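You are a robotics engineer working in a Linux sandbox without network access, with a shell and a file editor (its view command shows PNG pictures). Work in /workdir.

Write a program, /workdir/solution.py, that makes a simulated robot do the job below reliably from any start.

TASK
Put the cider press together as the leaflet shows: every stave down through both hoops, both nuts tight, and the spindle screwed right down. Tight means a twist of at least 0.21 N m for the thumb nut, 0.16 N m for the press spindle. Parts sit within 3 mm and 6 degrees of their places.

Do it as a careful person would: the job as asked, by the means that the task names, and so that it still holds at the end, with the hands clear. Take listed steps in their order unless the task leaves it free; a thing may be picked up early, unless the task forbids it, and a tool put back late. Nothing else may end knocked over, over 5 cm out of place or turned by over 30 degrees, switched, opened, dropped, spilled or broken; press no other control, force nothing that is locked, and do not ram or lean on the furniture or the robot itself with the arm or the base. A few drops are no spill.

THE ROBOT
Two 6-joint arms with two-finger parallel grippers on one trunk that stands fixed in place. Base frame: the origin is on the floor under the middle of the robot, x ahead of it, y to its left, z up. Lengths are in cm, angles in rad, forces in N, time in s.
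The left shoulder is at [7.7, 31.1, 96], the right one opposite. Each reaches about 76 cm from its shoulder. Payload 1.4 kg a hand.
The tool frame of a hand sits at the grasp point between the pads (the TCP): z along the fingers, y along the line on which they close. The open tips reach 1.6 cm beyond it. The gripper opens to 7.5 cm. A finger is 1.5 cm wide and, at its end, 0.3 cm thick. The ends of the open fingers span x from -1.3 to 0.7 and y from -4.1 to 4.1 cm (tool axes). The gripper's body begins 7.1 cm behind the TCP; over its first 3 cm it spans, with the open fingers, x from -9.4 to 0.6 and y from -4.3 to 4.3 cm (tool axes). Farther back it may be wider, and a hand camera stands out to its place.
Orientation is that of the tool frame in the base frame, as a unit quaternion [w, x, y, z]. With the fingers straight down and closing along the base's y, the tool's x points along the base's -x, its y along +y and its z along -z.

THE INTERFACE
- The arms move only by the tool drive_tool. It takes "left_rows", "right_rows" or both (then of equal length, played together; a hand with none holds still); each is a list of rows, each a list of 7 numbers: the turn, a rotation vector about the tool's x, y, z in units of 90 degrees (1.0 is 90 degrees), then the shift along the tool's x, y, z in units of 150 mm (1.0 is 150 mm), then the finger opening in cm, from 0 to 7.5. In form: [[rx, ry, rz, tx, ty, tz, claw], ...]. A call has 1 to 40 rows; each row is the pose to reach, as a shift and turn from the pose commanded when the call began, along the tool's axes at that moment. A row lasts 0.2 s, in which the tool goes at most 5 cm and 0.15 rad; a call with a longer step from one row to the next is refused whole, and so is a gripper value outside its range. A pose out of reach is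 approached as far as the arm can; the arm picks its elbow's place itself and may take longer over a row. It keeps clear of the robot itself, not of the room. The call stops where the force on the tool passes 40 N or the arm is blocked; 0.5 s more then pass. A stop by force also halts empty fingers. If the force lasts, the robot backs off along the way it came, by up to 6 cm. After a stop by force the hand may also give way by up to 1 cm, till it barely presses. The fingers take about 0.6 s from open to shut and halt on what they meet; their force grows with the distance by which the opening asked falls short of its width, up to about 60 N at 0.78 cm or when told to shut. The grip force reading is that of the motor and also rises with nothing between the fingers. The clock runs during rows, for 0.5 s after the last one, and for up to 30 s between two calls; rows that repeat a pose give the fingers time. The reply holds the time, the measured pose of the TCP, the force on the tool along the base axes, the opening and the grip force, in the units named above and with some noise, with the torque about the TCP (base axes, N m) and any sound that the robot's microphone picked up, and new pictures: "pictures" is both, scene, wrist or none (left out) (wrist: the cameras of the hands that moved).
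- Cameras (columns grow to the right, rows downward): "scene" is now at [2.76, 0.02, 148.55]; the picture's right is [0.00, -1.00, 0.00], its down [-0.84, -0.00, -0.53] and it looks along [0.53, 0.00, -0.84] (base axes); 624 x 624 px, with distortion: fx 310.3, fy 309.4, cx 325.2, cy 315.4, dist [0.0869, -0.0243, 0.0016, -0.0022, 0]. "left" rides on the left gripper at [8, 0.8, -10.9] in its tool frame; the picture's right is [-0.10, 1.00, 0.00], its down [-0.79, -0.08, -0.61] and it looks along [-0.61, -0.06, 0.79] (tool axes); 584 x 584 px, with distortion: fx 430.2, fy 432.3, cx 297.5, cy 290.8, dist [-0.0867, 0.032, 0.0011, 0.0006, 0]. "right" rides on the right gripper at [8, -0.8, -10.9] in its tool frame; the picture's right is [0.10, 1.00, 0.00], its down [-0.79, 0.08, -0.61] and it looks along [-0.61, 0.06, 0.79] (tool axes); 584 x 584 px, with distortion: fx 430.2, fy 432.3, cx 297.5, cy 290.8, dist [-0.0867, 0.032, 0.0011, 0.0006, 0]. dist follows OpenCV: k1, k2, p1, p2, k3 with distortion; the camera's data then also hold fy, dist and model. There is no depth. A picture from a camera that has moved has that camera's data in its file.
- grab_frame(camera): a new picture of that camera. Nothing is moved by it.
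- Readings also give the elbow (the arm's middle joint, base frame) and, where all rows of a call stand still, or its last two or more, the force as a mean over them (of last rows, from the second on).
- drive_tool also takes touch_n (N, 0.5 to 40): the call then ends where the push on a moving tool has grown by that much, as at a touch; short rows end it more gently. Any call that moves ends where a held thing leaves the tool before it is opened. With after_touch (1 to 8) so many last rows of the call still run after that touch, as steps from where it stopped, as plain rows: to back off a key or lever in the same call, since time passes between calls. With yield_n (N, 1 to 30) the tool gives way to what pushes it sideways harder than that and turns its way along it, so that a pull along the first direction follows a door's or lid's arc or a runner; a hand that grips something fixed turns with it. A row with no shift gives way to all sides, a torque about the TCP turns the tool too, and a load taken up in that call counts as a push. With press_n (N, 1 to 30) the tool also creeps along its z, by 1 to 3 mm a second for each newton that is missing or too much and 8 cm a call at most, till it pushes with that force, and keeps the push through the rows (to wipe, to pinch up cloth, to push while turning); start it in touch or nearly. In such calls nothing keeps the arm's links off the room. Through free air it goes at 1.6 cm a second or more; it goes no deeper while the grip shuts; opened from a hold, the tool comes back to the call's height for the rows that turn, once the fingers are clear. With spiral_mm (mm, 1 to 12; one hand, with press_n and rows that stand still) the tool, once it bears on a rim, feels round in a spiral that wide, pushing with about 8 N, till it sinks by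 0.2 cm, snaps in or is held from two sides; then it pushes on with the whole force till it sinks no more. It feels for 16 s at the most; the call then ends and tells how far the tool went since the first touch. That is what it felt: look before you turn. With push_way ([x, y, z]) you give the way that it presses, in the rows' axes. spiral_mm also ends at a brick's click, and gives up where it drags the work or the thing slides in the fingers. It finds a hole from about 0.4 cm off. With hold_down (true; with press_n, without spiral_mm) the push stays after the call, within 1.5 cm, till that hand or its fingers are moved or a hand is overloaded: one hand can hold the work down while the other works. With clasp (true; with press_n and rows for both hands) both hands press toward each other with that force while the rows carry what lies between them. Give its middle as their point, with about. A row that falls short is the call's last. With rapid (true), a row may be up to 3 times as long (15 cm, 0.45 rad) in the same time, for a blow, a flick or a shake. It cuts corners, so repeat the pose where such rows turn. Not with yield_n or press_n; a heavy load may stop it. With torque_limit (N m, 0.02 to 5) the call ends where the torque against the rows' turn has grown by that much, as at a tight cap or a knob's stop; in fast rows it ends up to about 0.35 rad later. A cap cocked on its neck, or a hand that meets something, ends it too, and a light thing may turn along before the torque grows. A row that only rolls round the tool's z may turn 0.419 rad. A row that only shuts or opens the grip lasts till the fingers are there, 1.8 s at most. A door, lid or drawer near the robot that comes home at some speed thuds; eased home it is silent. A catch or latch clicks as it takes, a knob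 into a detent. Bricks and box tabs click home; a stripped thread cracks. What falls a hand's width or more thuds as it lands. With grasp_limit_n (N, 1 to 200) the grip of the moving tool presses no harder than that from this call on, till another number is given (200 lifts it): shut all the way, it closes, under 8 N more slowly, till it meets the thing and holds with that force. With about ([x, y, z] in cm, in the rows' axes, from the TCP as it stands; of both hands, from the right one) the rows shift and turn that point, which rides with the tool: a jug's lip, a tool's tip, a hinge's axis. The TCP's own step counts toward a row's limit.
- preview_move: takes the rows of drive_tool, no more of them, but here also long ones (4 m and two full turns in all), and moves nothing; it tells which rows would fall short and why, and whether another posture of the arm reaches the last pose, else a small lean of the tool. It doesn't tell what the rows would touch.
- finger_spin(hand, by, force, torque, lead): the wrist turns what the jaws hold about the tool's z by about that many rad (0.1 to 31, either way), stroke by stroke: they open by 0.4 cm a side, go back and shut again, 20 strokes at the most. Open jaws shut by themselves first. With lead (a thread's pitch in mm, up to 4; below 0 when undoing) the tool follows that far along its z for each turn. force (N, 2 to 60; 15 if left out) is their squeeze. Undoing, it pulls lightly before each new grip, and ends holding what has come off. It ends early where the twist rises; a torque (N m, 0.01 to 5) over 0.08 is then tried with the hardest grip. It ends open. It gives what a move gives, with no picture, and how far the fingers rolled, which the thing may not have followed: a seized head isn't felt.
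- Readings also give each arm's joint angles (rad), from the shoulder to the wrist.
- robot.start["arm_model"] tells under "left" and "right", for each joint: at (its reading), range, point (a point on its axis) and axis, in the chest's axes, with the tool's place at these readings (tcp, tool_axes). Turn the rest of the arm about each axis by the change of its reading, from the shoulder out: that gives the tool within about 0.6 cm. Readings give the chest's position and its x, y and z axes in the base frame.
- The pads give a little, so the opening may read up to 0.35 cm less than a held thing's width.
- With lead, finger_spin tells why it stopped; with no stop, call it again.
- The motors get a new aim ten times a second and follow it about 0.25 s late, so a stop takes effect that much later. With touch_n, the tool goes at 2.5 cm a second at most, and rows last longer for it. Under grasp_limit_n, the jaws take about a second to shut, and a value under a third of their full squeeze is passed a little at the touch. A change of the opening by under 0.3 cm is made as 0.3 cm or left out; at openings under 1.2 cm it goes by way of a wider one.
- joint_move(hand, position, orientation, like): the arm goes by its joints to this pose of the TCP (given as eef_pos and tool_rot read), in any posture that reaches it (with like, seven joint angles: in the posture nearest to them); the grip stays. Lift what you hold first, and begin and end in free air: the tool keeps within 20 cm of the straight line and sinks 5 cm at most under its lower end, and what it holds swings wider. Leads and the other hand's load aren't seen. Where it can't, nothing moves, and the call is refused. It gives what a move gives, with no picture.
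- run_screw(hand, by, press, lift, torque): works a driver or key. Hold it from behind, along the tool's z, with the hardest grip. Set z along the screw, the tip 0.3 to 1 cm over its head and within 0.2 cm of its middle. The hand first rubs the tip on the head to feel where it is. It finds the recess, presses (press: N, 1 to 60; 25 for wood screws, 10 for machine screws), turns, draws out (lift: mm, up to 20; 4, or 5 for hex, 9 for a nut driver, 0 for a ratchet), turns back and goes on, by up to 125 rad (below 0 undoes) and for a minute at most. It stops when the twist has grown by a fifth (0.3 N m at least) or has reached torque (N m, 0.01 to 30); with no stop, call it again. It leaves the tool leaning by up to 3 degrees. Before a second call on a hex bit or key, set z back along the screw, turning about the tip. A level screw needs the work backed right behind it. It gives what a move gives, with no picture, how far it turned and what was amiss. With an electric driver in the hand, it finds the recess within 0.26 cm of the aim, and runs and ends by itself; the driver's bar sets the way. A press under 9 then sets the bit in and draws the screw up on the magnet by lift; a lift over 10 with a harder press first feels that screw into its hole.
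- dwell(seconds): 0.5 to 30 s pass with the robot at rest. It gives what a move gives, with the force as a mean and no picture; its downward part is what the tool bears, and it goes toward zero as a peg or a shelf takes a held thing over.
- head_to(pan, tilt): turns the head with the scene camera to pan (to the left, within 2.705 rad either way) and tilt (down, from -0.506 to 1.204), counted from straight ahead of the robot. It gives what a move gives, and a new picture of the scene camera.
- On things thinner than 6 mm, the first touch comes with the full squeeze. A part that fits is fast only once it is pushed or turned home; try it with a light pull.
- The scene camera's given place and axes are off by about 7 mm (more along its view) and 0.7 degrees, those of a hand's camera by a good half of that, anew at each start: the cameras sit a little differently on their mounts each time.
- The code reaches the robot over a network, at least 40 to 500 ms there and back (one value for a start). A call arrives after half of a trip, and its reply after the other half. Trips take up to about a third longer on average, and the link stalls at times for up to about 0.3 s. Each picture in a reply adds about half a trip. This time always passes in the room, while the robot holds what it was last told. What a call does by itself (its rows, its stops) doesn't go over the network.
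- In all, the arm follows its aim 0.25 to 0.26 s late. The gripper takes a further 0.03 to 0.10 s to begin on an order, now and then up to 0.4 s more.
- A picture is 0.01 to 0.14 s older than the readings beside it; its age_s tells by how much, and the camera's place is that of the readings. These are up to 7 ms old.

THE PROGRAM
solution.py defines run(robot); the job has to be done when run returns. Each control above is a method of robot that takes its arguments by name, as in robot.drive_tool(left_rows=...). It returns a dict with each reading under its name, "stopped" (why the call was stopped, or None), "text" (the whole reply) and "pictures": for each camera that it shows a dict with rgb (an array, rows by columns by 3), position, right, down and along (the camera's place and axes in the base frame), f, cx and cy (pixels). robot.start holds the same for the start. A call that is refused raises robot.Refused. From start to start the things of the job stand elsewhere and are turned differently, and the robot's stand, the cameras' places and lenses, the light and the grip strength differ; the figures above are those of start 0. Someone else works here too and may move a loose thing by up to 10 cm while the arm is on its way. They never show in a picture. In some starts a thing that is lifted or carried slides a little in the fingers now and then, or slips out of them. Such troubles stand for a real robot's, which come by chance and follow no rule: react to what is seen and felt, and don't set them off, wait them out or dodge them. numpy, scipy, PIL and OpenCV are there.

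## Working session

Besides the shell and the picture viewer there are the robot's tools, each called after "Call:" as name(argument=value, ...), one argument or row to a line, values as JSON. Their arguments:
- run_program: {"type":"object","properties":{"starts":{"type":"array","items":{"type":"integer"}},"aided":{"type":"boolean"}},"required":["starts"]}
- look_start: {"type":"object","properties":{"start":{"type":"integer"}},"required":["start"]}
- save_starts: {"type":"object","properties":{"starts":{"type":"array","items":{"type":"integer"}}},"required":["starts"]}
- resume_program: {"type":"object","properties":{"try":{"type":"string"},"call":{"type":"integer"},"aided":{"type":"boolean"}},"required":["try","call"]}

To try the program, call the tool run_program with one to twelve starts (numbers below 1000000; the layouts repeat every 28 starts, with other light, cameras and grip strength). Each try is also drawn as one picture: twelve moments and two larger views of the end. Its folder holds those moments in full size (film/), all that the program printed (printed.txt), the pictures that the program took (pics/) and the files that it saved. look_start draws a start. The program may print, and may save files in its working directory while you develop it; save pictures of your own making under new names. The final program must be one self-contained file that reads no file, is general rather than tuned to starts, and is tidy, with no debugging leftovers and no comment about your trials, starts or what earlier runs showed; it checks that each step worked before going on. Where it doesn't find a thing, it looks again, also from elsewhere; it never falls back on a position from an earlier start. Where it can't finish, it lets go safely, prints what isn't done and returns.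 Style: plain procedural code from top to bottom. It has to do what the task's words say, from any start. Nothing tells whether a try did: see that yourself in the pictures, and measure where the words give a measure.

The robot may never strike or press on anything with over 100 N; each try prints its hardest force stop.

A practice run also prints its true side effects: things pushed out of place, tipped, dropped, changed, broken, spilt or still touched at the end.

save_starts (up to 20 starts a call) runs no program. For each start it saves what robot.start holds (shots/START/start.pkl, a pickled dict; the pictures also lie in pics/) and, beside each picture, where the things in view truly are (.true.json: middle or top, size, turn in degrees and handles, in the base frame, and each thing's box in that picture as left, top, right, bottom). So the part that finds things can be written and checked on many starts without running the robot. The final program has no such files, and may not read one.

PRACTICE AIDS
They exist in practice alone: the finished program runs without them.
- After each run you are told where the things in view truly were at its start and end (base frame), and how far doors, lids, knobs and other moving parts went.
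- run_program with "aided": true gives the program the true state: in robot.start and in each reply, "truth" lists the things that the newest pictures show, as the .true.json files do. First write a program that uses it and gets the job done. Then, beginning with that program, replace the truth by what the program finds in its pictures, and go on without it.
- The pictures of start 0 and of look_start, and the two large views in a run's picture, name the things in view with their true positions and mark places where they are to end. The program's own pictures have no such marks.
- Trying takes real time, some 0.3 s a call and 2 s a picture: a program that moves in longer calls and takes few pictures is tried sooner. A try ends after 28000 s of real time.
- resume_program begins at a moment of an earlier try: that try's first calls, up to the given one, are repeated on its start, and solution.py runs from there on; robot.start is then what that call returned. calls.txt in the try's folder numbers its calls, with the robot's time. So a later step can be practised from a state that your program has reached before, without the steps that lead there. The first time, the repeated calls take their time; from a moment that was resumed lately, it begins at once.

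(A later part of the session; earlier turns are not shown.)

```bash
cd /workdir; cat p/08_work.py
```

```text
# ---------------------------------------------------------------- taking and fitting parts

def relook(cams, thing, least=.33):
    """Looks at a standing thing again, allowing for ever more that it has moved. If it is not there, it counts as lost."""
    base = base_of(thing)
    neighbours = [other for other in others_than([]) if not other['hand'] and norm(pivot(base_of(other)) - pivot(thing)) < 22]
    for shift, angle, astray, worth in ((.08, .005, 0, least), (.8, .1, 0, .33 * (least > 0)), (.08, .005, base is not thing, .42)):
        teams = [([thing], worth), (with_riders(base), worth if base is thing else .33)]
        if see_anew(cams, [(base, spread(shift, angle, 0, 0)), (thing, astray * spread(.6, .1))], teams, neighbours):
            return True
    lose(thing if fits(with_riders(base), .3) else base)
    return False


def grasp(thing, plan):
    """Grips a thing where it stands, and tells whether that worked."""
    hand, grip = plan['hand'], plan['grip']
    planned, openings = thing['T'], np.minimum(plan['across'] + np.arange(JAW_GAP, 3, .25), 7.5)
    way = np.array([[backed(planned @ grip, back)] * len(openings) for back in (0, 1, 2, 4, APPROACH)])
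    opening = openings[(np.minimum(clearance(hand, way, openings, obstacles()), 1.2).mean(0) + .02 * openings).argmax()]
    if not travel(hand, way[-1, 0], opening, then=way[:1, 0]):
        return False
    for back, step in ((3., 1.), (0., .6)):
        # In the rack a stave may be hidden by the others, which then show where it is.
        if not relook([snap(hand)], thing, 0 if base_of(thing)['kind'] == 'rack' else .33):
            return False
        moved = twist_to(planned, thing['T'])
        if norm(moved[:3]) > .6 or norm(moved[3:]) > .1:
            return False
        # The beam's bush is so low that the fingertips have to bear on the beam.
        goal = raised(thing['T'] @ grip, -.4 * (thing['kind'] == 'beam' and plan['across'] < 3))
        if clearance(hand, backed(goal, np.arange(3.)[:, None]), opening, obstacles([thing])).min() < -.15:
            return False
        if stopped := glide(hand, backed(goal, back), step):
            break
    trace('at grip', thing['kind'], twist_to(goal, tool(hand)), NOW['reply'][hand + '_wrist_force'])
    if not stopped:
        set_jaws(hand, 0., grasp_limit_n=200)
    trace('width', width(hand), plan['across'], opening, NOW['reply'][hand + '_grip_force'])
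    if stopped or abs(width(hand) + .1 - plan['across']) > .45:
        set_jaws(hand, opening)
        withdraw(hand)
        doubt(base_of(thing), spread(.5, .05, 0, 0))
        lose(thing)
        return False
    return True


def take(thing, plan):
    """Grips a part and lifts it. Tells whether that worked."""
    if not grasp(thing, plan):
        return False
    hand, grip = plan['hand'], plan['grip']
    lift, off = lift_for(thing), twist_to(np.eye(4), inv(tool(hand)) @ thing['T'] @ grip) * [1, 0, 1, 0, 1, 0]
    settle_thing(thing, twisted(np.eye(4), off) @ inv(grip), spread(.12, .025), hand=hand)
    thing.update(seat=None, across=width(hand) + .1)
    set_load(hand, MASS[thing['kind']])
    glide(hand, raised(aimed(hand), lift), 1.)
    return True


def let_go(hand, T, cov, on=None):
    """Opens the hand, believing its load to come to rest at T, and draws back."""
    thing, opening = held(hand), width(hand) + .8
    set_jaws(hand, opening)
    settle_thing(thing, T, cov, on)
    set_load(hand, 0.)
    withdraw(hand)


def misfit(thing, seat):
    """How far a part is from its seat: sideways (at its fitting points), in height, and in tilt."""
    D = inv(seat_pose(seat)) @ where(thing)
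    points = np.array([[-ROD, 0, 0], [ROD, 0, 0]]) if thing['kind'] in ('hoop', 'beam') else np.zeros((1, 3))
    D = D @ TURNED_OVER[thing['kind']] if D[2, 2] < 0 and thing['kind'] in TURNED_OVER else D
    there = carried(D, points)
    return norm(there[:, None, :2] - points[:, :2]).min(1).max(), there[:, 2].max(), np.arccos(min(D[2, 2], 1))


def see_held(hand, eyes, at_press):
    """Measures where a hand's load is, against the press or against whatever else shows. Tells whether it was seen."""
    thing, pan, cams, best = held(hand), of_kind('pan')[0], [snap(eye) for eye in eyes], 0
    for slip, angle, shift in ((.08, .015, .03), (.6, .15, .5), (1.2, .4, .1), (.3, .1, 1.5)):
        doubts = [(thing, np.diag([slip, .03, slip, angle / 3, angle, angle / 3]) ** 2), (pan, spread(shift, shift / 10, 0, 0) * at_press)]
        teams = [([thing], max(best + .08, .33))] + [(press(), .33)] * at_press
        # A middling fit may be a wrong one, so the part is then also tried where it may have slid to.
        if best < .5 and see_anew(cams, doubts, teams, [] if at_press else others_than([])):
            best = thing['worth']
    if not best and at_press and sum(part['points'] for part in press()) > 100 and not fits(press(), .33):
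        lose(pan)
    return best > 0


def feasible(hand, poses):
    """Tells whether a hand can take poses and open a little there."""
    return ease(hand, poses).min(0) > 0 and clearance(hand, poses, width(hand) + .6, obstacles()).min(0) > -.05


def fit_in(thing, plan, seat):
    """Lowers a held part to its seat, checking by sight that it goes in. Tells whether it is there, still held."""
    hand, kind = plan['hand'], thing['kind']
    way_round, entry = inv(seat_pose(seat)) @ plan['goal'], ENTRY[kind]

    def above(height):
        return raised(seat_pose(seat) @ way_round, height) @ inv(thing['T'])

    heights = np.array([entry + 1, CLEAR[kind] + 1.5, entry / 2, plan['drop']])
    way = above(heights)
    if not travel(hand, way[1], then=way):
        return False
    mouths = [[-ROD, 0, 0], [ROD, 0, 0]] if kind in ('hoop', 'beam') else [[0, 0, 0]]
    marks = carried(raised(seat_pose(seat), entry + 5.6 * (kind == 'hoop')), mouths)
    eyes = eyes_on(hand, np.vstack([around(mark, 1) for mark in marks]), way)
    if not see_held(hand, eyes, True):
        return False
    for _ in range(5):
        if not feasible(hand, above(heights)):
            trace('not feasible', kind)
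            return False
        glide(hand, above(entry + .7), 1.)
        if not see_held(hand, eyes, True):
            return False
        trace('over', kind, misfit(thing, seat))
        for _ in range(3):
            glide(hand, above(entry + .35), .2)
            trace('near', kind, misfit(thing, seat))
            if misfit(thing, seat)[0] < .13:
                break
            glide(hand, above(entry + 1.), .4)
        depth = min(entry - plan['drop'], 1.)
        stopped = glide(hand, above(entry - min(depth + .15, 1.)), .15)
        trace('felt', kind, misfit(thing, seat), NOW['reply'][hand + '_wrist_force'])
        COV[AT[hand][WANDER], AT[hand][WANDER]] += np.repeat([.2, .006], 3) ** 2
        seen = see_held(hand, eyes, True)
        trace('in', kind, misfit(thing, seat), seen)
        if seen and not stopped and misfit(thing, seat)[1] < entry - .55 * depth:
            stopped = glide(hand, above(plan['drop'] + .1), .5)
            trace('down', kind, misfit(thing, seat), NOW['reply'][hand + '_wrist_force'])
            if not stopped and kind == 'beam':
                # The beam may catch on the rods at this height, so it is eased on with small circles.
                circles = np.r_[.2 * turn(UP, np.arange(16) * np.pi / 4)[:, :, 0], np.zeros((2, 3))]
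                stopped = play({hand: commands_for(hand, shifted(above(plan['drop'] - .35), circles))}, free=False)
                trace('eased', misfit(thing, seat), NOW['reply'][hand + '_wrist_force'])
            if not stopped and misfit(thing, seat)[1] < plan['drop'] + .55:
                return True
        glide(hand, raised(aimed(hand), entry + 1 - misfit(thing, seat)[1]), .5)
        fade(hand, 0.)
        doubt(thing, spread(.3, .05))
    return False


def set_down(thing, goal):
    """Puts a held part on the table, and tells whether it has left the hand."""
    hand = thing['hand']
    if travel(hand, raised(goal, 2.5) @ inv(thing['T']), then=[goal @ inv(thing['T'])]):
        see_held(hand, [hand], False)
        if feasible(hand, raised(goal, np.array([0, 2.])) @ inv(thing['T'])):
            glide(hand, goal @ inv(thing['T']), .5)
            let_go(hand, goal, spread(.25, .04, 0, 0))
            relook([snap(hand)], thing)
    return not held(hand)


def put_aside(thing):
    """Empties a hand on to a free place on the table."""
    hand = thing['hand']
    for way in RESTS[thing['kind']]:
        goals = np.array([alike(thing['kind'], T) for T in free_places(thing, way, 150)]).reshape(-1, 4, 4)
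        tools = raised(goals @ inv(thing['T']), np.array([[0], [2.5]]))
        good = np.flatnonzero(ease(hand, tools).min(0, initial=9) > .1)[:300]
        good = good[clearance(hand, tools[0, good], width(hand) + 1, obstacles()) > .3]
        for i in good[np.argsort(norm(tools[0, good, :3, 3] - tool(hand)[:3, 3]))[:3]]:
            if set_down(thing, goals[i]):
                return
    raise RuntimeError('there is no place to put the ' + thing['kind'] + ' down')


def relay(thing, plan):
    """Moves a part to another place on the table."""
    trace('RELAY', thing['kind'], plan['hand'], plan['worth'], thing['T'][:3, 3], plan['goal'][:3, 3])
    try:
        if take(thing, plan) and not set_down(thing, plan['goal']):
            put_aside(thing)
    except InterruptedError as mishap:
        print('Looking again:', mishap)


def fetch(thing, plan):
    """Hooks a fingertip into a part that is too far away to be gripped, and draws it nearer."""
    hand, planned = plan['hand'], thing['T']
    trace('FETCH', thing['kind'], hand, plan['worth'], plan['way'])
    if travel(hand, raised(planned @ plan['over'], 2.), 1.5) and relook([snap(hand)], thing) and norm(twist_to(planned, thing['T'])[:3]) < .6:
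        set_jaws(hand, 0., grasp_limit_n=LIGHT_GRIP)
        glide(hand, raised(thing['T'] @ plan['over'], -.6), .5, free=False)
        glide(hand, shifted(aimed(hand), plan['way']), .5, free=False)
        glide(hand, raised(aimed(hand), 2.5), .5)
        settle_thing(thing, shifted(thing['T'], plan['way']), spread(1., .2, 0, 0))
        set_jaws(hand, 5.)
        relook([snap(hand)], thing)


def lasso(thing):
    """Lowers the hoop frame round a small part that is too far away to be gripped, and pulls that part nearer."""
    hoop = of_kind('hoop')[0]
    plan = lasso_plan(hoop, thing, pick_options(hoop, hoop['T'], ANY_GRIPS))
    trace('LASSO', thing['kind'], plan and (plan['hand'], plan['worth']))
    if not plan:
        possible = lasso_plan(hoop, thing, [(hand, *ANY_GRIPS['hoop'][:2], -ANY_GRIPS['hoop'][2]) for hand in HANDS])
        if plan := possible and relay_plan(hoop, lambda T: lasso_plan(hoop, thing, pick_options(hoop, T, ANY_GRIPS)), [0 * EX]):
            relay(hoop, plan)
        return
    hand, planned = plan['hand'], thing['T']
    if not take(hoop, plan):
        return
    way = shifted(plan['goal'], np.array([plan['rise'] * UP, 0 * UP, plan['way']])) @ inv(hoop['T'])
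    eyes = travel(hand, way[0], then=way) and eyes_on(hand, around(pivot(thing), 2), way)
    if eyes and see_held(hand, eyes, False) and relook([snap(eye) for eye in eyes], thing, .2):
        goal = shifted(plan['goal'], twist_to(planned, thing['T'])[:3])
        if norm(twist_to(goal, plan['goal'])) < 1 and not glide(hand, goal @ inv(hoop['T']), .5):
            glide(hand, shifted(aimed(hand), plan['way']), .5, free=False)
            glide(hand, shifted(aimed(hand), -unit(plan['way'])), .5)
            glide(hand, raised(aimed(hand), plan['rise']), .6)
            settle_thing(thing, shifted(thing['T'], plan['way'] - .7 * unit(plan['way'])), spread(1., .01, 0))
            relook([snap(eye) for eye in eyes], thing)
    put_aside(hoop)


def seated(thing, seat):
    """Tells whether a part is in its seat, or on the start of its thread."""
    aside, high, tilt = misfit(thing, seat)
    return aside < .35 and high < THREAD_TOP.get(thing['kind'], 0) + .35 and tilt < .1


def seat_part(thing, plan, seat):
    """Takes a part to its seat, lets go, and looks where it has come to rest."""
    hand, kind = plan['hand'], thing['kind']
    trace('PLAN', kind, hand, plan['worth'], plan['across'], plan['drop'], np.degrees(np.arccos(-(plan['goal'] @ plan['grip'])[2, 2])))
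    way_round = inv(seat_pose(seat)) @ plan['goal']
    try:
        if take(thing, plan) and fit_in(thing, plan, seat):
            let_go(hand, raised(seat_pose(seat) @ way_round, THREAD_TOP.get(kind, 0.)), spread(.08, .01, .5, .03), seat['on'])
            relook([snap(eye) for eye in HANDS], thing)
            trace('SEATED', kind, not thing['lost'] and seated(thing, seat), misfit(thing, seat))
        elif held(hand):
            put_aside(thing)
    except InterruptedError as mishap:
        print('Looking again:', mishap)


def loose_parts():
    return [thing for thing in THINGS if thing['kind'] in MASS and not thing['seat'] and base_of(thing)['kind'] != 'rack']


def bring_nearer(loose, seats):
    """Moves one of some parts, none of which can be taken straight to a seat, or else has it looked for afresh."""
    thing = min(loose, key=lambda thing: thing['tries'])
    thing['tries'] += 1
    if thing['tries'] > 9:
        raise RuntimeError('I cannot reach to put in the ' + thing['kind'])
    ways, middle = RESTS[thing['kind']], seat_pose(seats[0])[:3, 3]
    plan = relay_plan(thing, lambda T: next(filter(None, (seat_plan(thing, seat, T) for seat in seats[:2])), None), ways)
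    if not plan and not upright(thing['T']):
        plan = relay_plan(thing, lambda T: dict(worth=9) if upright(T) else raising_plan(thing, T), ways)
    if plan := plan or relay_plan(thing, lambda T: dict(worth=.6 - .02 * norm(T[:3, 3] - middle)), ways):
        relay(thing, plan)
    elif blocking := [other for other in loose_parts() if best_pick(thing)[0] < 0 < min(best_pick(thing, [other])[0], best_pick(other)[0])]:
        if plan := relay_plan(blocking[0], lambda T: dict(worth=.02 * norm(T[:3, 3] - pivot(thing))), RESTS[blocking[0]['kind']]):
            relay(blocking[0], plan)
    elif plan := hook_plan(thing):
        fetch(thing, plan)
    elif not thing['on']:
        lose(thing)


def fill(kind, seats):
    """Puts a part of a kind into each of the seats, in their order where that can be done."""
    for _ in range(2 * len(seats) + 12):
        search()
        for seat in seats:
            for thing in of_kind(kind):
                if not thing['seat'] and seated(thing, seat) and not any(other['seat'] is seat for other in THINGS):
                    settle_thing(thing, thing['T'], spread(.06, .01), seat['on'])
                    thing['seat'] = seat
        free = [seat for seat in seats if not any(thing['seat'] is seat for thing in THINGS)]
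        if not free:
            return
        loose = [thing for thing in of_kind(kind) if not thing['seat']]
        loose.sort(key=lambda thing: (base_of(thing)['kind'] == 'rack', from_arms(pivot(thing))))
        loose = [thing for thing in loose if base_of(thing)['kind'] == 'pan'] or loose[:4]
        for seat in free:
            plans = [(plan, thing) for thing in loose if (plan := seat_plan(thing, seat, thing['T']))]
            if plans:
                plan, thing = max(plans, key=lambda item: item[0]['worth'])
                seat_part(thing, plan, seat)
                thing['tries'] += 1
                break
        else:
            bring_nearer(loose, free)
    raise RuntimeError('the ' + kind + ' does not go in')
```

```bash
cd /workdir; cat p/09_screw.py p/09b_pan.py p/09c_run.py p/dev.py
```

```text
# ---------------------------------------------------------------- screwing

# The pitch, the height and width of the wheel, the grip for tightening, and the twist to be read then, friction allowed for.
THREAD = dict(nut=dict(pitch=.125, wheel=1.08, across=3., grip=200, twist=.4),
              spindle=dict(pitch=.3, wheel=SHAFT + .6, across=2 * KNOB, grip=25, twist=.35))
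WIDE_GAP = 2.5


def stroke_plan(thing):
    """The hand and lean with the longest stroke round a threaded part: the tool's axes at its middle, and half its angle."""
    thread, room, plans = THREAD[thing['kind']], obstacles([thing]), []
    centre, angles = seat_pose(thing['seat'])[:3, 3] + thread['wheel'] * UP, np.radians(np.arange(-180, 181, 5))
    for hand in HANDS:
        for tilt, margin in zip(*grid(np.radians(np.arange(10, 61, 10)), [.14, .06])):
            R = leaning(heading(centre - SHOULDER[hand]) + angles, tilt)
            poses = raised(backed(pose(R, centre), 1.), np.array([[0], [misfit(thing, thing['seat'])[1] + .4]]))
            good = ease(hand, poses).min(0) > margin
            good[good] = clearance(hand, poses[:, good], thread['across'] + WIDE_GAP, room).min(0, initial=9) > .2
            q = angles_for(hand, poses[0])
            good[1:] &= np.abs(np.diff(q, axis=0)).max(1) < .2
            for i, j in np.flatnonzero(np.diff(np.r_[0, good, 0])).reshape(-1, 2) - [0, 1]:
                if j > i + 3 and ease(hand, backed(poses[1, (i + j) // 2], 4.)) > .03:
                    half = min(angles[(j - i) // 2] - angles[0], 1.75)
                    worth = half - .2 * tilt + .3 * min(q[i:j, 2].min(), 1.2) + 4 * margin
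                    plans.append(dict(hand=hand, R=R[(i + j) // 2], half=half, worth=worth))
    if not plans:
        raise RuntimeError('I cannot reach to turn the ' + thing['kind'])
    return max(plans, key=lambda plan: plan['worth'])


def gauge(hand, thing):
    """Measures how far a threaded part still is above its seat."""
    cam, pan = snap(hand), of_kind('pan')[0]
    for lift, least in ((.12, .3), (.5, .3), (.12, .15)):
        if see_anew([cam], [(thing, spread(.01, .002, lift)), (pan, spread(lift / 2, lift / 20, 0, 0))], [([thing], least), (press(), .3)]):
            return misfit(thing, thing['seat'])[1]
    withdraw(hand)
    lose(thing if fits(press(), .3) else pan)
    raise InterruptedError('the ' + thing['kind'] + ' does not show where it should')


def screw(thing, tighten):
    """Runs a threaded part down to its seat, stroke by stroke, and if asked goes on till the twist shows it to be tight."""
    kind, plan = thing['kind'], stroke_plan(thing)
    thread, hand, half = THREAD[kind], plan['hand'], plan['half']
    wide, descent = thread['across'] + WIDE_GAP, thread['pitch'] * half / np.pi
    trace('STROKES', kind, hand, np.degrees(2 * half))

    def poses(angles, heights):
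        centre = seat_pose(thing['seat'])[:3, 3] + thread['wheel'] * UP
        return raised(backed(pose(turn(UP, angles) @ plan['R'], centre), 1.), heights)

    def swing(opening, angles, heights, pace, **options):
        way = paced(lambda s: poses(np.interp(s, [0, 1], angles), np.interp(s, [0, 1], heights)), 5, pace)
        NOW['opening'][hand] = opening
        return play({hand: np.concatenate([NOW['command'][hand][None], commands_for(hand, way, .4)])}, opening > 0, rapid=True, **options)

    def twist():
        return NOW['reply'][hand + '_ft_torque'][2]

    high, tight = misfit(thing, thing['seat'])[1], 0
    if not travel(hand, backed(poses(0., high + .2), 4.), wide, then=poses(np.linspace(-half, half, 7), high)):
        return False
    high = gauge(hand, thing)
    glide(hand, backed(poses(0., high + .2), 3.), 1.)
    high = gauge(hand, thing)
    glide(hand, poses(0., high + .2), .6)
    swing(wide, [0., -half], [high + .2] * 2, .2)
    high, at = gauge(hand, thing), -half
    stiff, done = False, False
    for stroke in range(int(2 * high / descent) + 12):
        swing(wide, [at, half], [high + .2] * 2, .3)
        at = half
        if stroke % 3 == 0 or high < .12 + descent or stiff:
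            high = gauge(hand, thing)
            trace('gauge', kind, high)
        down = high < .12 or stiff and high < .3
        done = down and (tight >= 2 or not tighten)
        if done:
            break
        if down:
            while at > .18 - half and tight < 2:
                swing(0., [at, at - .18], [high] * 2, .08, grasp_limit_n=thread['grip'])
                at, tight = at - .18, tight + (twist() > thread['twist'])
                trace('twist', kind, twist(), width(hand))
        else:
            push = .25 * (high > THREAD_TOP[kind] - .08)
            stopped = swing(0., [at, -half], [high - push, high - push - descent], .2, grasp_limit_n=LIGHT_GRIP)
            trace('turn', kind, twist(), width(hand), NOW['reply'][hand + '_wrist_force'])
            at, stiff = -half, twist() > .17
            if stopped or width(hand) < thread['across'] - .6:
                at = heading((tool(hand)[:3, :3] @ plan['R'].T)[:, 0])
                break
            thing['T'], high = raised(thing['T'], -descent), high - descent
    swing(wide, [at, 0.], [high + .2] * 2, .3)
    withdraw(hand)
    return done


def screw_home(thing, tighten):
    if not thing.get('tight') and not any(screw(thing, tighten) for _ in range(3)):
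        raise RuntimeError('the ' + thing['kind'] + ' does not screw down tight')
    thing['tight'] = thing.get('tight') or tighten


# ---------------------------------------------------------------- bringing the pan within reach

# Pulled by a rod, the pan swings round a point this far behind that rod.
TRAIL = 23.
FEET = np.transpose(grid([-9.26, 9.26], [-6.25, 6.25], [0]))
ROD_GRIPS = grips([([0, 0, z], ALL_ROUND, .78, .02 * z) for z in (6.5, 8.5, 10.5)], np.arange(52.5, 91, 7.5), -1.4)


def trailed(T, rod, ways):
    """The poses that the pan passes when the rod at x = rod is pulled straight by each of ways."""
    share = np.linspace(0, 1, 7)[1:, None]
    off = wrapped(heading(rod * T[:3, 0]) - heading(ways))
    turned = 2 * np.arctan(np.tan(off / 2) * np.exp(-share * norm(ways) / TRAIL)) - off
    return shifted(swung(T, carried(T, [rod * EX])[0], turned), share[..., None] * ways)


def awkwardness(T, reaches=()):
    """How hard the work is with the pan at the poses T.

    It should be near both arms, with the rods askew to the nearer one, and clear of an arm that reaches past it.
    """
    rack = of_kind('rack')[0]['T'][:3, 3]
    main = min(HANDS, key=lambda hand: norm(rack - SHOULDER[hand]))
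    near, far = ((T[..., :3, 3] - SHOULDER[hand])[..., :2] for hand in (main, OTHER[main]))
    askew = np.abs(wrapped(heading(T[..., :3, 0]) - heading(near), np.pi))
    turned = 14 * np.maximum(askew - 1.08, 0) + 9 * np.maximum(.45 - askew, 0)
    cost = np.maximum(np.abs(norm(near) - 41) - 6, 0) + .35 * np.clip(norm(far) - 52, 0, 18) + turned * np.clip((norm(near) - 42) / 6, 0, 1)
    for points, radii in reaches:
        cost = cost + 8 * np.maximum(2.5 - gaps(carried(inv(T), points), radii, prism_set([(BULK['pan'], np.eye(4))])).min(-1), 0)
    return cost


def pan_gaps(poses, things):
    """The gaps between the pan, at each of some poses, and each of some things."""
    room, backwards = prism_set([(BULK['pan'][[0, 2]], np.eye(4))]), inv(poses)
    outlines = [np.unique(np.round(carried(thing['T'], SKIN[thing['kind']])[:, :2]), axis=0) for thing in things]
    return np.stack([gaps(carried(backwards, np.insert(xy, 2, TABLE + 2.7, 1)), 0., room, 6.).min(-1) for xy in outlines], -1)


def drag_plan(T, rod, way):
    """The best hand and grip for pulling the pan from T by a rod, or None. Loose parts that are in the way do not count."""
    pan, best = of_kind('pan')[0], None
    grip, across, cost = ROD_GRIPS
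    grip, passed = shifted(grip, rod * EX), trailed(T, rod, way[None])[:, 0]
    others = standing([pan] + [thing for thing in THINGS if thing.get('in the way')])
    for hand in HANDS:
        worth = pick_ease(hand, pan, T, T @ grip, across + 1, prism_set(others + [(BULK['pan'], T)]))
        for share, P in zip(np.linspace(0, 1, 7)[1:], passed):
            good = np.flatnonzero(worth > 0)
            tools = shifted(T @ grip[good], share * way)
            room = prism_set(others + [(np.delete(BULK['pan'], 3 + (rod > 0), 0), P)])
            worth[good] = np.minimum(worth[good], np.minimum(ease(hand, np.array([tools, backed(tools, APPROACH)])).min(0) - .05,
                                                             clearance(hand, tools, 3., room) - .8))
        worth = np.where(worth > 0, worth - cost, -9)
        if worth.max() > (best['worth'] if best else -9):
            best = dict(worth=worth.max(), hand=hand, grip=grip[worth.argmax()], across=.78)
    return best


def plan_drags(price, reaches):
    """The best series of up to three pulls [(rod, way, poses passed)], and the loose parts that would be in their way.

    Each such part adds a price to the awkwardness.
    """
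    pan = of_kind('pan')[0]
    things = [thing for thing in others_than([pan]) if not thing['on']]
    fixed = np.array([thing['kind'] not in MASS for thing in things])
    least = np.minimum(np.where(fixed, 2., 3.), pan_gaps(pan['T'], things) - .3)
    towards, far = grid(np.radians(np.arange(0, 360, 15)), [3, 6, 9, 12, 15, 19])
    ways = turn(UP, towards)[:, :, 0] * far[:, None]
    best = awkwardness(pan['T'], reaches), pan['T'], [], np.zeros(len(things), bool)
    series = [best]
    for count in (1, 2, 3):
        longer = []
        for _, T, drags, met in series:
            for rod in (-ROD, ROD):
                poses = trailed(T, rod, ways)
                hit = (pan_gaps(poses, things) < least).any(0) | met
                footing = inland(carried(poses, FEET)).min((0, 2)) > min(3.5, inland(carried(pan['T'], FEET)).min() - .2)
                cost = awkwardness(poses[-1], reaches) + 1.2 * count + price * hit.sum(1) + .02 * far
                longer += [(cost[i], poses[-1, i], drags + [(rod, ways[i], poses[:, i])], hit[i])
                           for i in np.flatnonzero(footing & ~hit[:, fixed].any(1))]
        series = []
        for item in sorted(longer, key=lambda item: item[0] - price * item[3].sum() / 2)[:300]:
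            if len(series) < 8 and all(norm(twist_to(item[1], other[1]) * [1, 1, 0, 0, 0, 10]) > 3 for other in series):
                for thing, met in zip(things, item[3]):
                    thing['in the way'] = met
                if drag_plan(item[2][-2][2][-1] if count > 1 else pan['T'], *item[2][-1][:2]):
                    series.append(item)
        best = min([best] + series, key=lambda item: item[0])
    for thing in things:
        thing['in the way'] = False
    return best[2], [thing for thing, met in zip(things, best[3]) if met]


def drag(rod, way):
    """Pulls the pan by one of its rods, and finds where it has got to."""
    pan = of_kind('pan')[0]
    plan = drag_plan(pan['T'], rod, way)
    trace('DRAG', rod, way, plan and (plan['hand'], plan['worth']))
    if plan and grasp(pan, plan):
        hand, start = plan['hand'], tool(plan['hand'])
        make_way(OTHER[hand], as_partner(hand, shifted(start, np.outer([0, .5, 1], way))))
        # The hand lifts a little, so that it cannot wedge the pan against the table, and then makes up for its own give.
        if not glide(hand, shifted(aimed(hand), way + .6 * unit(way) + .7 * UP), .8, free=False):
            short = (start - tool(hand))[:3, 3] * [1, 1, 0] + way + .5 * unit(way)
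            glide(hand, shifted(aimed(hand), unit(short) * min(norm(short), 2.5)), .5, free=False)
        trace('pulled', NOW['reply'][hand + '_wrist_force'], twist_to(aimed(hand), tool(hand)))
        glide(hand, tool(hand), free=False)
        moved = (tool(hand) - start)[:3, 3] * [1, 1, 0]
        set_jaws(hand, 3.)
        settle_thing(pan, trailed(pan['T'], rod, moved[None])[-1, 0], spread(.8, .08, 0, 0))
        glide(hand, backed(aimed(hand), APPROACH))
        lose(pan)
    search()
    trace('pan at', pan['T'][:3, 3], pan['was'] and twist_to(pan['was'][0], pan['T']), awkwardness(pan['T']))


def clear_for(drags, in_the_way, seats):
    """Moves the parts that the pan would run into or that the finished press would hide."""
    pan, start = of_kind('pan')[0], of_kind('pan')[0]['T']
    end = drags[-1][2][-1] if drags else start
    for thing in loose_parts():
        pan['T'], NOW['ghosts'] = end, [(BULK['press'], end)] * (thing['kind'] != 'hoop')
        needed = any(thing is other for other in in_the_way) or best_pick(thing)[0] < .08
        NOW['ghosts'] += [(BULK['pan'], T) for _, _, poses in drags for T in poses] + [(BULK['pan'], start)]
        places = free_places(thing, RESTS[thing['kind']][0], 40) if needed else []
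        NOW['ghosts'], pan['T'] = [], start
        places, pan['T'] = places if needed and best_pick(thing)[0] > 0 else [], end
        onward = [max((plan['worth'] for seat in seats[thing['kind']] if (plan := seat_plan(thing, seat, T))), default=-1) for T in places]
        pan['T'] = start
        options = pick_options(thing, thing['T'], ANY_GRIPS)
        plans = [(min(plan['worth'], worth), plan) for T, worth in zip(places, onward) if (plan := best_put(thing, options, alike(thing['kind'], T)))]
        trace('clear', thing['kind'], needed, len(places), len(plans))
        if plans:
            relay(thing, max(plans, key=lambda item: item[0])[1])
            search()
            start = pan['T']


def gather():
    """Pulls in the small parts that are out of reach, while the hoop frame is still free for that."""
    for thing in of_kind('nut') + of_kind('sleeve'):
        for _ in range(4):
            if from_arms(pivot(thing)) > 66 and best_pick(thing, [other for other in THINGS if other is not thing])[0] < .12:
                try:
                    lasso(thing)
                except InterruptedError as mishap:
                    print('Looking again:', mishap)
                search()


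def bring_pan(seats):
    """Clears the way and pulls the pan off any part that it hides, and then to where both arms can work on it."""
    pan = of_kind('pan')[0]
    for _ in range(3):
        picks = [best_pick(thing, [pan]) for thing in loose_parts() if best_pick(thing)[0] < 0]
        reaches = [balls for worth, balls in picks if worth > 0]
        drags, in_the_way = plan_drags(1.5, reaches)
        trace('DRAGS', len(reaches), awkwardness(of_kind('pan')[0]['T']), [(rod, way[:2]) for rod, way, _ in drags], drags and awkwardness(drags[-1][2][-1]), [t['kind'] for t in in_the_way])
        clear_for(drags, in_the_way, seats)
        for _ in range(5):
            drags = plan_drags(99., reaches)[0]
            if not drags:
                break
            drag(*drags[0][:2])
        if not reaches and (awkwardness(pan['T']) < 9 or not in_the_way):
            return


# ---------------------------------------------------------------- the job

def list_seats():
    """The places of the parts, in the leaflet's order."""
    pan, hoop = of_kind('pan')[0], of_kind('hoop')[0]

    def on_pan(z, places=(0,)):
        return [dict(on=pan, T=pose(p=[x, 0, z])) for x in places]

    slots = [dict(on=hoop, T=pose(turn(UP, a + np.pi / 2), turn(UP, a) @ (SLOT * EX))) for a in np.arange(10) * np.pi / 5]
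    return dict(hoop=on_pan(FLOOR), stave=slots, plunger=on_pan(FLOOR), sleeve=on_pan(FLOOR + HOOP_TOP, (-ROD, ROD)),
                beam=on_pan(14.8), nut=on_pan(16.68, (-ROD, ROD)), spindle=on_pan(13.55))


def hardest_first(slots):
    """Sorts the slots by how hard each would be to fill between the staves of all the others."""
    stave = min(of_kind('stave'), key=lambda thing: from_arms(pivot(thing)))
    worth = []
    for slot in slots:
        NOW['ghosts'] = [(BULK['stave'], seat_pose(other)) for other in slots if other is not slot]
        plan = seat_plan(stave, slot, stave['T'])
        worth.append(plan['worth'] if plan else -9)
    NOW['ghosts'] = []
    trace('slots', worth)
    return [slots[i] for i in np.argsort(worth)]


def build(seats):
    """Does, in the leaflet's order, whatever is not done yet."""
    for kind in ('hoop', 'stave', 'plunger', 'sleeve', 'beam', 'nut'):
        fill(kind, hardest_first(seats[kind]) if kind == 'stave' else seats[kind])
        trace_stage(kind, seats)
    # A nut that is tightened alone would tip the hoops, so both are run down first.
    first, second = of_kind('nut')
    screw_home(first, False)
    screw_home(second, True)
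    screw_home(first, True)
    trace_stage('tight', seats)
    fill('spindle', seats['spindle'])
    trace_stage('spindle', seats)
    screw_home(of_kind('spindle')[0], True)


def assemble(seats):
    """Sets the table up for the work, unless that has begun, and builds the press."""
    search()
    if not of_kind('hoop')[0]['seat']:
        gather()
        bring_pan(seats)
        gather()
    trace_stage('pan', seats)
    build(seats)
    for hand in HANDS:
        look_at(around(of_kind('pan')[0]['T'][:3, 3] + 11 * UP, 6), [28, 34], [hand])


def free_hands():
    """Puts down what the hands hold, and takes them clear."""
    NOW['ghosts'] = []
    for hand in HANDS:
        if held(hand):
            put_aside(held(hand))
    park()


def undone():
    """What is still wrong with the press."""
    parts = [thing for thing in THINGS if thing['kind'] in MASS]
    wrong = [thing['kind'] + ' not in place' for thing in parts if thing['lost'] or not thing['seat'] or not seated(thing, thing['seat'])]
    return wrong + [thing['kind'] + ' not tight' for thing in parts if thing['kind'] in THREAD and not thing.get('tight')]


def worked(step, *arguments):
    """Does a step of the job, and tells whether it ran to its end."""
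    try:
        step(*arguments)
    except (RuntimeError, InterruptedError, NOW['robot'].Refused) as trouble:
        print('Trouble:', trouble)
        trace_trouble()
        return False
    return True


def run(robot):
    robot = trace_robot(robot)
    begin(robot)
    worked(survey)
    seats = list_seats()
    trace_stage('survey', seats)
    for _ in range(5 if NOW['table'] else 0):
        for thing in THINGS:
            thing['tries'] = 0
        done = worked(assemble, seats) and not undone()
        if worked(free_hands) and done:
            break
    trace_stage('end', None)
    print('Not done: ' + ', '.join(undone()) if undone() else 'The press is put together.')


import pickle, time, os, sys
np.set_printoptions(precision=2, suppress=True, linewidth=200, formatter={'float': lambda x: '%.2f' % x})
DEV = dict(n=0, t0=time.time(), truth={}, pics=[], save=True, out=open('out.txt', 'a'))
NAMES = {'press pan': 'pan', 'hoop frame': 'hoop', 'stave': 'stave', 'wooden plunger': 'plunger', 'crossbeam': 'beam', 'spacer sleeve': 'sleeve', 'thumb nut': 'nut', 'press spindle': 'spindle'}
MIDDLE = dict(pan=[0, -1.4, 9], hoop=[0, 0, 3.1], stave=[0, 0, 4.5], plunger=[0, 0, 5.25], beam=[0, 0, 1.15], sleeve=[0, 0, 2.8], nut=[0, 0, .8], spindle=[0, 0, 4.05])
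def fmt(a):
    if isinstance(a, (float, np.floating)): return '%.2f' % a
    if isinstance(a, (tuple, list)): return '(' + ' '.join(fmt(x) for x in a) + ')'
    return str(a)
def trace(*a):
    print('[%d %.0f]' % (DEV['n'], NOW['reply']['time_s']), *map(fmt, a), file=DEV['out'], flush=True)
def trace_play(commands, reply, stopped, options):
    if stopped: trace('STOP', list(commands), stopped[:150], [reply[h + '_wrist_force'] for h in commands])
def trace_match(cams, edges, w, shift): DEV['match'] = cams, edges, w, shift
def overlay(cam, edge, w, shift):
    im = cv2.resize(np.clip(cam['rgb'][..., ::-1], 0, 255).astype(np.uint8), None, fx=2, fy=2, interpolation=cv2.INTER_CUBIC)
    for p, wi in zip((edge['uv'] + edge['n'] * shift[:, None] + .5) * 2 - .5, w):
        cv2.circle(im, (int(p[0] * 16), int(p[1] * 16)), 18, (255, 80, 0) if wi > .25 else (0, 255, 255), -1, cv2.LINE_AA, 4)
    return im if cam['name'] == 'scene' else im[::-1, ::-1]
def trace_see(cams, group, points, worth, u):
    DEV['fits'] = DEV.get('fits', 0) + 1
    trace('  see%d' % DEV['fits'], '+'.join(c['name'][0] for c in cams), ' '.join('%s:%d/%.2f' % (t['kind'][:3], n, w) for t, n, w in zip(group, points, worth) if n or t is group[0]), '|u|=%.1f' % norm(u))
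    if DEV['save'] and points.sum():
        _, edges, w, shift = DEV['match']; cut = np.cumsum([len(e['uv']) for e in edges])[:-1]
        os.makedirs('o', exist_ok=True)
        cv2.imwrite('o/%03d.jpg' % DEV['fits'], np.hstack([overlay(*a) for a in zip(cams, edges, np.split(w, cut), np.split(shift, cut))]), [cv2.IMWRITE_JPEG_QUALITY, 80])
def truth_of(thing):
    c = carried(where(thing), [MIDDLE.get(thing['kind'], [0, 0, 0])])[0]
    cand = [t for t in DEV.get('last_truth', []) if NAMES.get(t['name']) == thing['kind']]
    if cand:
        t = min(cand, key=lambda t: norm(np.array(t['centre']) - c)); return np.array(t['centre']) - c, t.get('tilt')
def trace_belief(group):
    t = truth_of(group[0])
    if t and group[0]['kind'] != 'pan':
        p = truth_of(of_kind('pan')[0]); trace('    truth-belief', group[0]['kind'], t[0], 'tilt', t[1], 'pan', p and p[0])
class Spy:
    def __init__(self, robot): self.robot, self.start, self.Refused = robot, robot.start, robot.Refused; DEV['last_truth'] = robot.start.get('truth', [])
    def __getattr__(self, name):
        def call(**k):
            DEV['n'] += 1; r = getattr(self.robot, name)(**k)
            if r.get('truth'): DEV['last_truth'] = r['truth']
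            extra = {a: b for a, b in r.items() if 'sound' in a or 'heard' in a or 'micro' in a}
            if extra: trace('SOUND', extra)
            for a in r:
                if a not in DEV.setdefault('keys', set(self.start)): DEV['keys'].add(a); trace('newkey', a, str(r[a])[:80])
            return r
        return call
def snapshot(tag):
    pickle.dump(dict(n=DEV['n'], NOW={k: v for k, v in NOW.items() if k != 'robot'}, STATE=STATE, COV=COV, THINGS=THINGS, MOUNT=MOUNT), open('snap_%s.pkl' % tag, 'wb'))
    trace('SNAPSHOT', tag, 'call', DEV['n'], 'real %.0f cpu %.0f' % (time.time() - DEV['t0'], time.process_time()))
def restore(robot, path):
    d = widen(pickle.load(open(path, 'rb'))); NOW.update(d['NOW'], robot=robot); STATE[:] = d['STATE']; COV[:] = d['COV']; THINGS[:] = d['THINGS']; MOUNT.update(d['MOUNT']); DEV['n'] = d['n']
def trace_arms():
    for h in HANDS:
        x = STATE[AT[h]]; d = np.degrees
        trace(h, 'base', x[:3], d(x[3:6]), 'zeros', d(x[ZEROS]), 'give', d(x[GIVE]), 'tool', x[TOOL][:3], d(x[TOOL][3:]), 'mount', MOUNT[h][:3, 3])
def trace_spot(kind, T, like, edges, propped, gap, possible):
    DEV.setdefault('spots', []).append((kind, T, like, edges, propped, possible)); trace('    spot', kind, carried(T, [MIDDLE.get(kind, [0, 0, 0])])[0], 'yaw %.0f tilt %.0f' % (np.degrees(heading(T[:3, 0])), np.degrees(np.arccos(np.clip(T[2, 2], -1, 1)))), like, edges, 'P' * propped, gap, '' if possible else 'no')
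def trace_views(thing, cams, any_way):
    if any_way and DEV['save']:
        DEV['views'] = DEV.get('views', 0) + 1; trace('  VIEWS', DEV['views'], thing['kind'], [c['name'] for c in cams], [(t['centre'], t.get('tilt')) for t in DEV.get('last_truth', []) if NAMES.get(t['name']) == thing['kind'] and (thing['kind'] != 'stave' or t.get('tilt', 0) > 3)])
        pickle.dump(dict(cams=[{k: np.clip(v, 0, 255).astype(np.uint8) if k == 'rgb' else v for k, v in c.items() if k not in ('planes', 'looks', 'signs')} for c in cams], index=[t is thing for t in THINGS].index(True), truth=DEV.get('last_truth'),
                         NOW={k: v for k, v in NOW.items() if k not in ('robot', 'reply')}, reply={k: v for k, v in NOW['reply'].items() if k != 'pictures'}, STATE=STATE, COV=COV, THINGS=THINGS, MOUNT=MOUNT), open('views%d.pkl' % DEV['views'], 'wb'))
def trace_robot(robot): return Spy(robot)
def trace_stage(tag, seats):
    NOW['seats'] = seats; snapshot(tag)
    if tag == 'end':
        for t in THINGS:
            if t['seat']: trace('final', t['kind'], misfit(t, t['seat']))
        trace('undone', undone())
def trace_trouble():
    import traceback; trace('TROUBLE', traceback.format_exc())
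def resync(robot, path):
    restore(robot, path)
    for t in THINGS: t.setdefault('tries', 0)
    take_readings(robot.start)
    for h in HANDS: NOW['command'][h] = NOW['reading'][h]; NOW['calm'][h] = 0; NOW['opening'][h] = max(width(h), .1); fade(h, 0.)
    return NOW['seats']
def attempt(f):
    try: f()
    except (RuntimeError, InterruptedError) as e: print('Stopped', e); trace_trouble()
    park(); trace_stage('end', NOW['seats'])
def widen(d):
    """Snapshots of the older, smaller state."""
    if len(d['STATE']) == 64:
        old = np.r_[np.arange(29), 33 + np.arange(29), 66 + np.arange(6 + 6 * 24)]; S, C = np.zeros(len(STATE)), np.zeros(COV.shape)
        S[old[:64]], C[np.ix_(old, old)] = d['STATE'], d['COV']
        for h in HANDS: S[AT[h][MOST]] = np.log(.16); C[AT[h][SHIFT], AT[h][SHIFT]] = .25
        for t in d['THINGS']: t['at'] = t['at'] + 8
        d.update(STATE=S, COV=C)
    return d
```

```bash
cd /workdir; source w.sh; w 035_start210 870 900; cat w.sh; cat ov.py; cat lib.py
```

```text
[870 1808]   see243 r nut:143/0.61 pan:387/0.59 hoo:647/0.65 sta:94/0.60 sta:47/0.36 sta:69/0.56 sta:42/0.40 sta:62/0.46 sta:89/0.
[870 1808] gauge nut -0.06
[872 1813] SNAPSHOT tight call 872 real 3111 cpu 247
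[872 1813] PLAN spindle right 0.09 1.56 1.40 89.89
[874 1817]   see244 r spi:125/0.67 blo:87/0.62 |u|=1.9
[876 1818]   see245 r spi:134/0.77 blo:67/0.61 |u|=1.6
[877 1821] at grip spindle [0.08 -0.04 0.05 -0.00 -0.00 -0.00] (-2.10 -0.20 0.50)
[878 1822] width 1.54 1.56 4.36 55.00
[883 1834]   see246 r+l spi:182/0.79 pan:130/0.56 hoo:208/0.53 sta:40/0.44 sta:5/0.73 sta:22/0.40 sta:40/0.38 sta:31/0.38 sta:4/0.
[886 1836]   see247 r+l spi:182/0.80 pan:133/0.57 hoo:214/0.54 sta:40/0.44 sta:5/0.68 sta:22/0.38 sta:7/0.47 sta:76/0.43 sta:31/0.
[886 1836] over spindle (0.20 4.13 0.01)
[887 1838] near spindle (0.11 3.76 0.01)
[888 1841] felt spindle (0.03 2.56 0.01) (-0.30 -0.60 0.60)
[890 1841]   see248 r+l spi:154/0.71 pan:98/0.58 hoo:228/0.51 sta:78/0.44 sta:5/0.68 sta:22/0.41 sta:25/0.55 sta:90/0.49 sta:31/0.
[890 1841] in spindle (0.06 2.57 0.01) True
[891 1844] down spindle (0.06 1.53 0.01) (-0.10 0.00 -0.10)
[895 1847]   see249 l+r spi:176/0.10 pan:130/0.58 hoo:204/0.52 sta:41/0.46 sta:5/0.70 sta:22/0.35 sta:31/0.36 sta:31/0.34 sta:4/0.
[895 1847]   see250 l+r spi:176/0.10 pan:130/0.58 hoo:203/0.52 sta:41/0.46 sta:5/0.70 sta:22/0.35 sta:31/0.36 sta:31/0.34 sta:4/0.
[895 1847]   see251 l+r spi:184/0.15 pan:130/0.58 hoo:203/0.52 sta:41/0.46 sta:5/0.70 sta:22/0.35 sta:31/0.36 sta:31/0.33 sta:4/0.
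[895 1847] SEATED spindle False (0.00 1.40 0.00)
[898 1858]   see252 r lea:90/0.60 pan:75/0.59 rac:92/0.69 sta:55/0.49 sta:9/0.56 sta:23/0.47 sta:9/0.21 sta:45/0.44 sta:42/0.49 st
w () 
{ 
    awk -F'[][ ]' -v a=$2 -v b=$3 '$2>=a && $2<=b' runs/$1/out.txt | grep -v " spot\|truth-b" | cut -c1-${4:-130}
}
# ov.py run scale n... : overlays side by side -> v/a.png
import cv2, numpy as np, sys
ims = []
for n in sys.argv[3:]:
    im = cv2.imread(f'/workdir/runs/{sys.argv[1]}/o/{int(n):03d}.jpg')
    for part in np.split(im, round(im.shape[1] / im.shape[0]), 1):
        s = int(1168 * float(sys.argv[2])); part = cv2.resize(part, (s, s), interpolation=cv2.INTER_AREA); cv2.putText(part, n, (5, 25), 0, .8, (0, 0, 255), 2); ims.append(part)
c = min(len(ims), max(1, 1700 // s)); ims += [ims[0] * 0] * (-len(ims) % c)
cv2.imwrite('/workdir/v/a.png', np.vstack([np.hstack(ims[i:i + c]) for i in range(0, len(ims), c)]))
# exec this to get the program's functions for offline work
import os, sys, glob
os.makedirs('/workdir/f', exist_ok=True); os.chdir('/workdir/f')
exec(''.join(open(f).read() for f in sorted(glob.glob('/workdir/p/0*.py'))) + open('/workdir/p/dev.py').read() + open('/workdir/map.py').read())
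DEV.update(out=sys.stdout, save=False); NOW['gains'] = dict.fromkeys(AT, 1.)
def load_views(path):
    d = widen(pickle.load(open(path, 'rb'))); NOW.update(d['NOW'], reply=d['reply']); STATE[:] = d['STATE']; COV[:] = d['COV']; THINGS[:] = d['THINGS']; MOUNT.update(d['MOUNT']); DEV['last_truth'] = d['truth']
    cams = []
    for c in d['cams']:
        rgb = c['rgb'].astype(np.float32); planes = np.dstack([rgb.mean(2), rgb[..., 0] - rgb[..., 1], rgb[..., 2] - rgb[..., 1]])
        c = dict(c, rgb=rgb, planes=cv2.GaussianBlur(planes, (0, 0), .7)); T, blind = c['T'], c['blind']
        global camera_pose
        keep = camera_pose; camera_pose = lambda cam: T; add_colours(c); camera_pose = keep; c['blind'] = blind; cams.append(c)
    return THINGS[d['index']], cams
def load_snap(path):
    d = widen(pickle.load(open(path, 'rb'))); NOW.update(d['NOW']); STATE[:] = d['STATE']; COV[:] = d['COV']; THINGS[:] = d['THINGS']; MOUNT.update(d['MOUNT'])
    return d.get('seats') or NOW.get('seats')
```

```bash
cd /workdir; python ov.py 035_start210 .45 248 249; ls runs/035_start210 runs/035_start210/film; sed -n '888,897p' runs/035_start210/calls.txt | cut -c1-400
```

```text
runs/035_start210:
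calls.txt
film
film.png
o
out.txt
pics
printed.txt
snap_beam.pkl
snap_end.pkl
snap_hoop.pkl
snap_nut.pkl
snap_pan.pkl
snap_plunger.pkl
snap_sleeve.pkl
snap_stave.pkl
snap_survey.pkl
snap_tight.pkl
solution.py
views1.pkl
views10.pkl
views100.pkl
views101.pkl
views102.pkl
views103.pkl
views104.pkl
views105.pkl
views106.pkl
views107.pkl
views108.pkl
views109.pkl
views11.pkl
views110.pkl
views111.pkl
views112.pkl
views113.pkl
views114.pkl
views115.pkl
views116.pkl
views117.pkl
views118.pkl
views119.pkl
views12.pkl
views120.pkl
views121.pkl
views122.pkl
views123.pkl
views124.pkl
views125.pkl
views126.pkl
views127.pkl
views128.pkl
views129.pkl
views13.pkl
views130.pkl
views131.pkl
views132.pkl
views133.pkl
views134.pkl
views135.pkl
views136.pkl
views137.pkl
views138.pkl
views139.pkl
views14.pkl
views140.pkl
views141.pkl
views142.pkl
views143.pkl
views144.pkl
views145.pkl
views146.pkl
views147.pkl
views148.pkl
views149.pkl
views15.pkl
views150.pkl
views151.pkl
views152.pkl
views153.pkl
views16.pkl
views17.pkl
views18.pkl
views19.pkl
views2.pkl
views20.pkl
views21.pkl
views22.pkl
views23.pkl
views24.pkl
views25.pkl
views26.pkl
views27.pkl
views28.pkl
views29.pkl
views3.pkl
views30.pkl
views31.pkl
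views32.pkl
views33.pkl
views34.pkl
views35.pkl
views36.pkl
views37.pkl
views38.pkl
views39.pkl
views4.pkl
views40.pkl
views41.pkl
views42.pkl
views43.pkl
views44.pkl
views45.pkl
views46.pkl
views47.pkl
views48.pkl
views49.pkl
views5.pkl
views50.pkl
views51.pkl
views52.pkl
views53.pkl
views54.pkl
views55.pkl
views56.pkl
views57.pkl
views58.pkl
views59.pkl
views6.pkl
views60.pkl
views61.pkl
views62.pkl
views63.pkl
views64.pkl
views65.pkl
views66.pkl
views67.pkl
views68.pkl
views69.pkl
views7.pkl
views70.pkl
views71.pkl
views72.pkl
views73.pkl
views74.pkl
views75.pkl
views76.pkl
views77.pkl
views78.pkl
views79.pkl
views8.pkl
views80.pkl
views81.pkl
views82.pkl
views83.pkl
views84.pkl
views85.pkl
views86.pkl
views87.pkl
views88.pkl
views89.pkl
views9.pkl
views90.pkl
views91.pkl
views92.pkl
views93.pkl
views94.pkl
views95.pkl
views96.pkl
views97.pkl
views98.pkl
views99.pkl

runs/035_start210/film:
00_0s.png
01_71s.png
02_252s.png
03_481s.png
04_809s.png
05_1243s.png
06_1896s.png
07_2053s.png
08_2211s.png
09_2336s.png
10_2506s.png
11_2636s.png
888 1841.3 s drive_tool
889 1841.4 s grab_frame
890 1841.6 s grab_frame
891 1843.8 s drive_tool
892 1845.0 s drive_tool
893 1847.3 s drive_tool
894 1847.4 s grab_frame
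895 1847.6 s grab_frame
896 1851.4 s drive_tool
897 1858.3 s drive_tool
```

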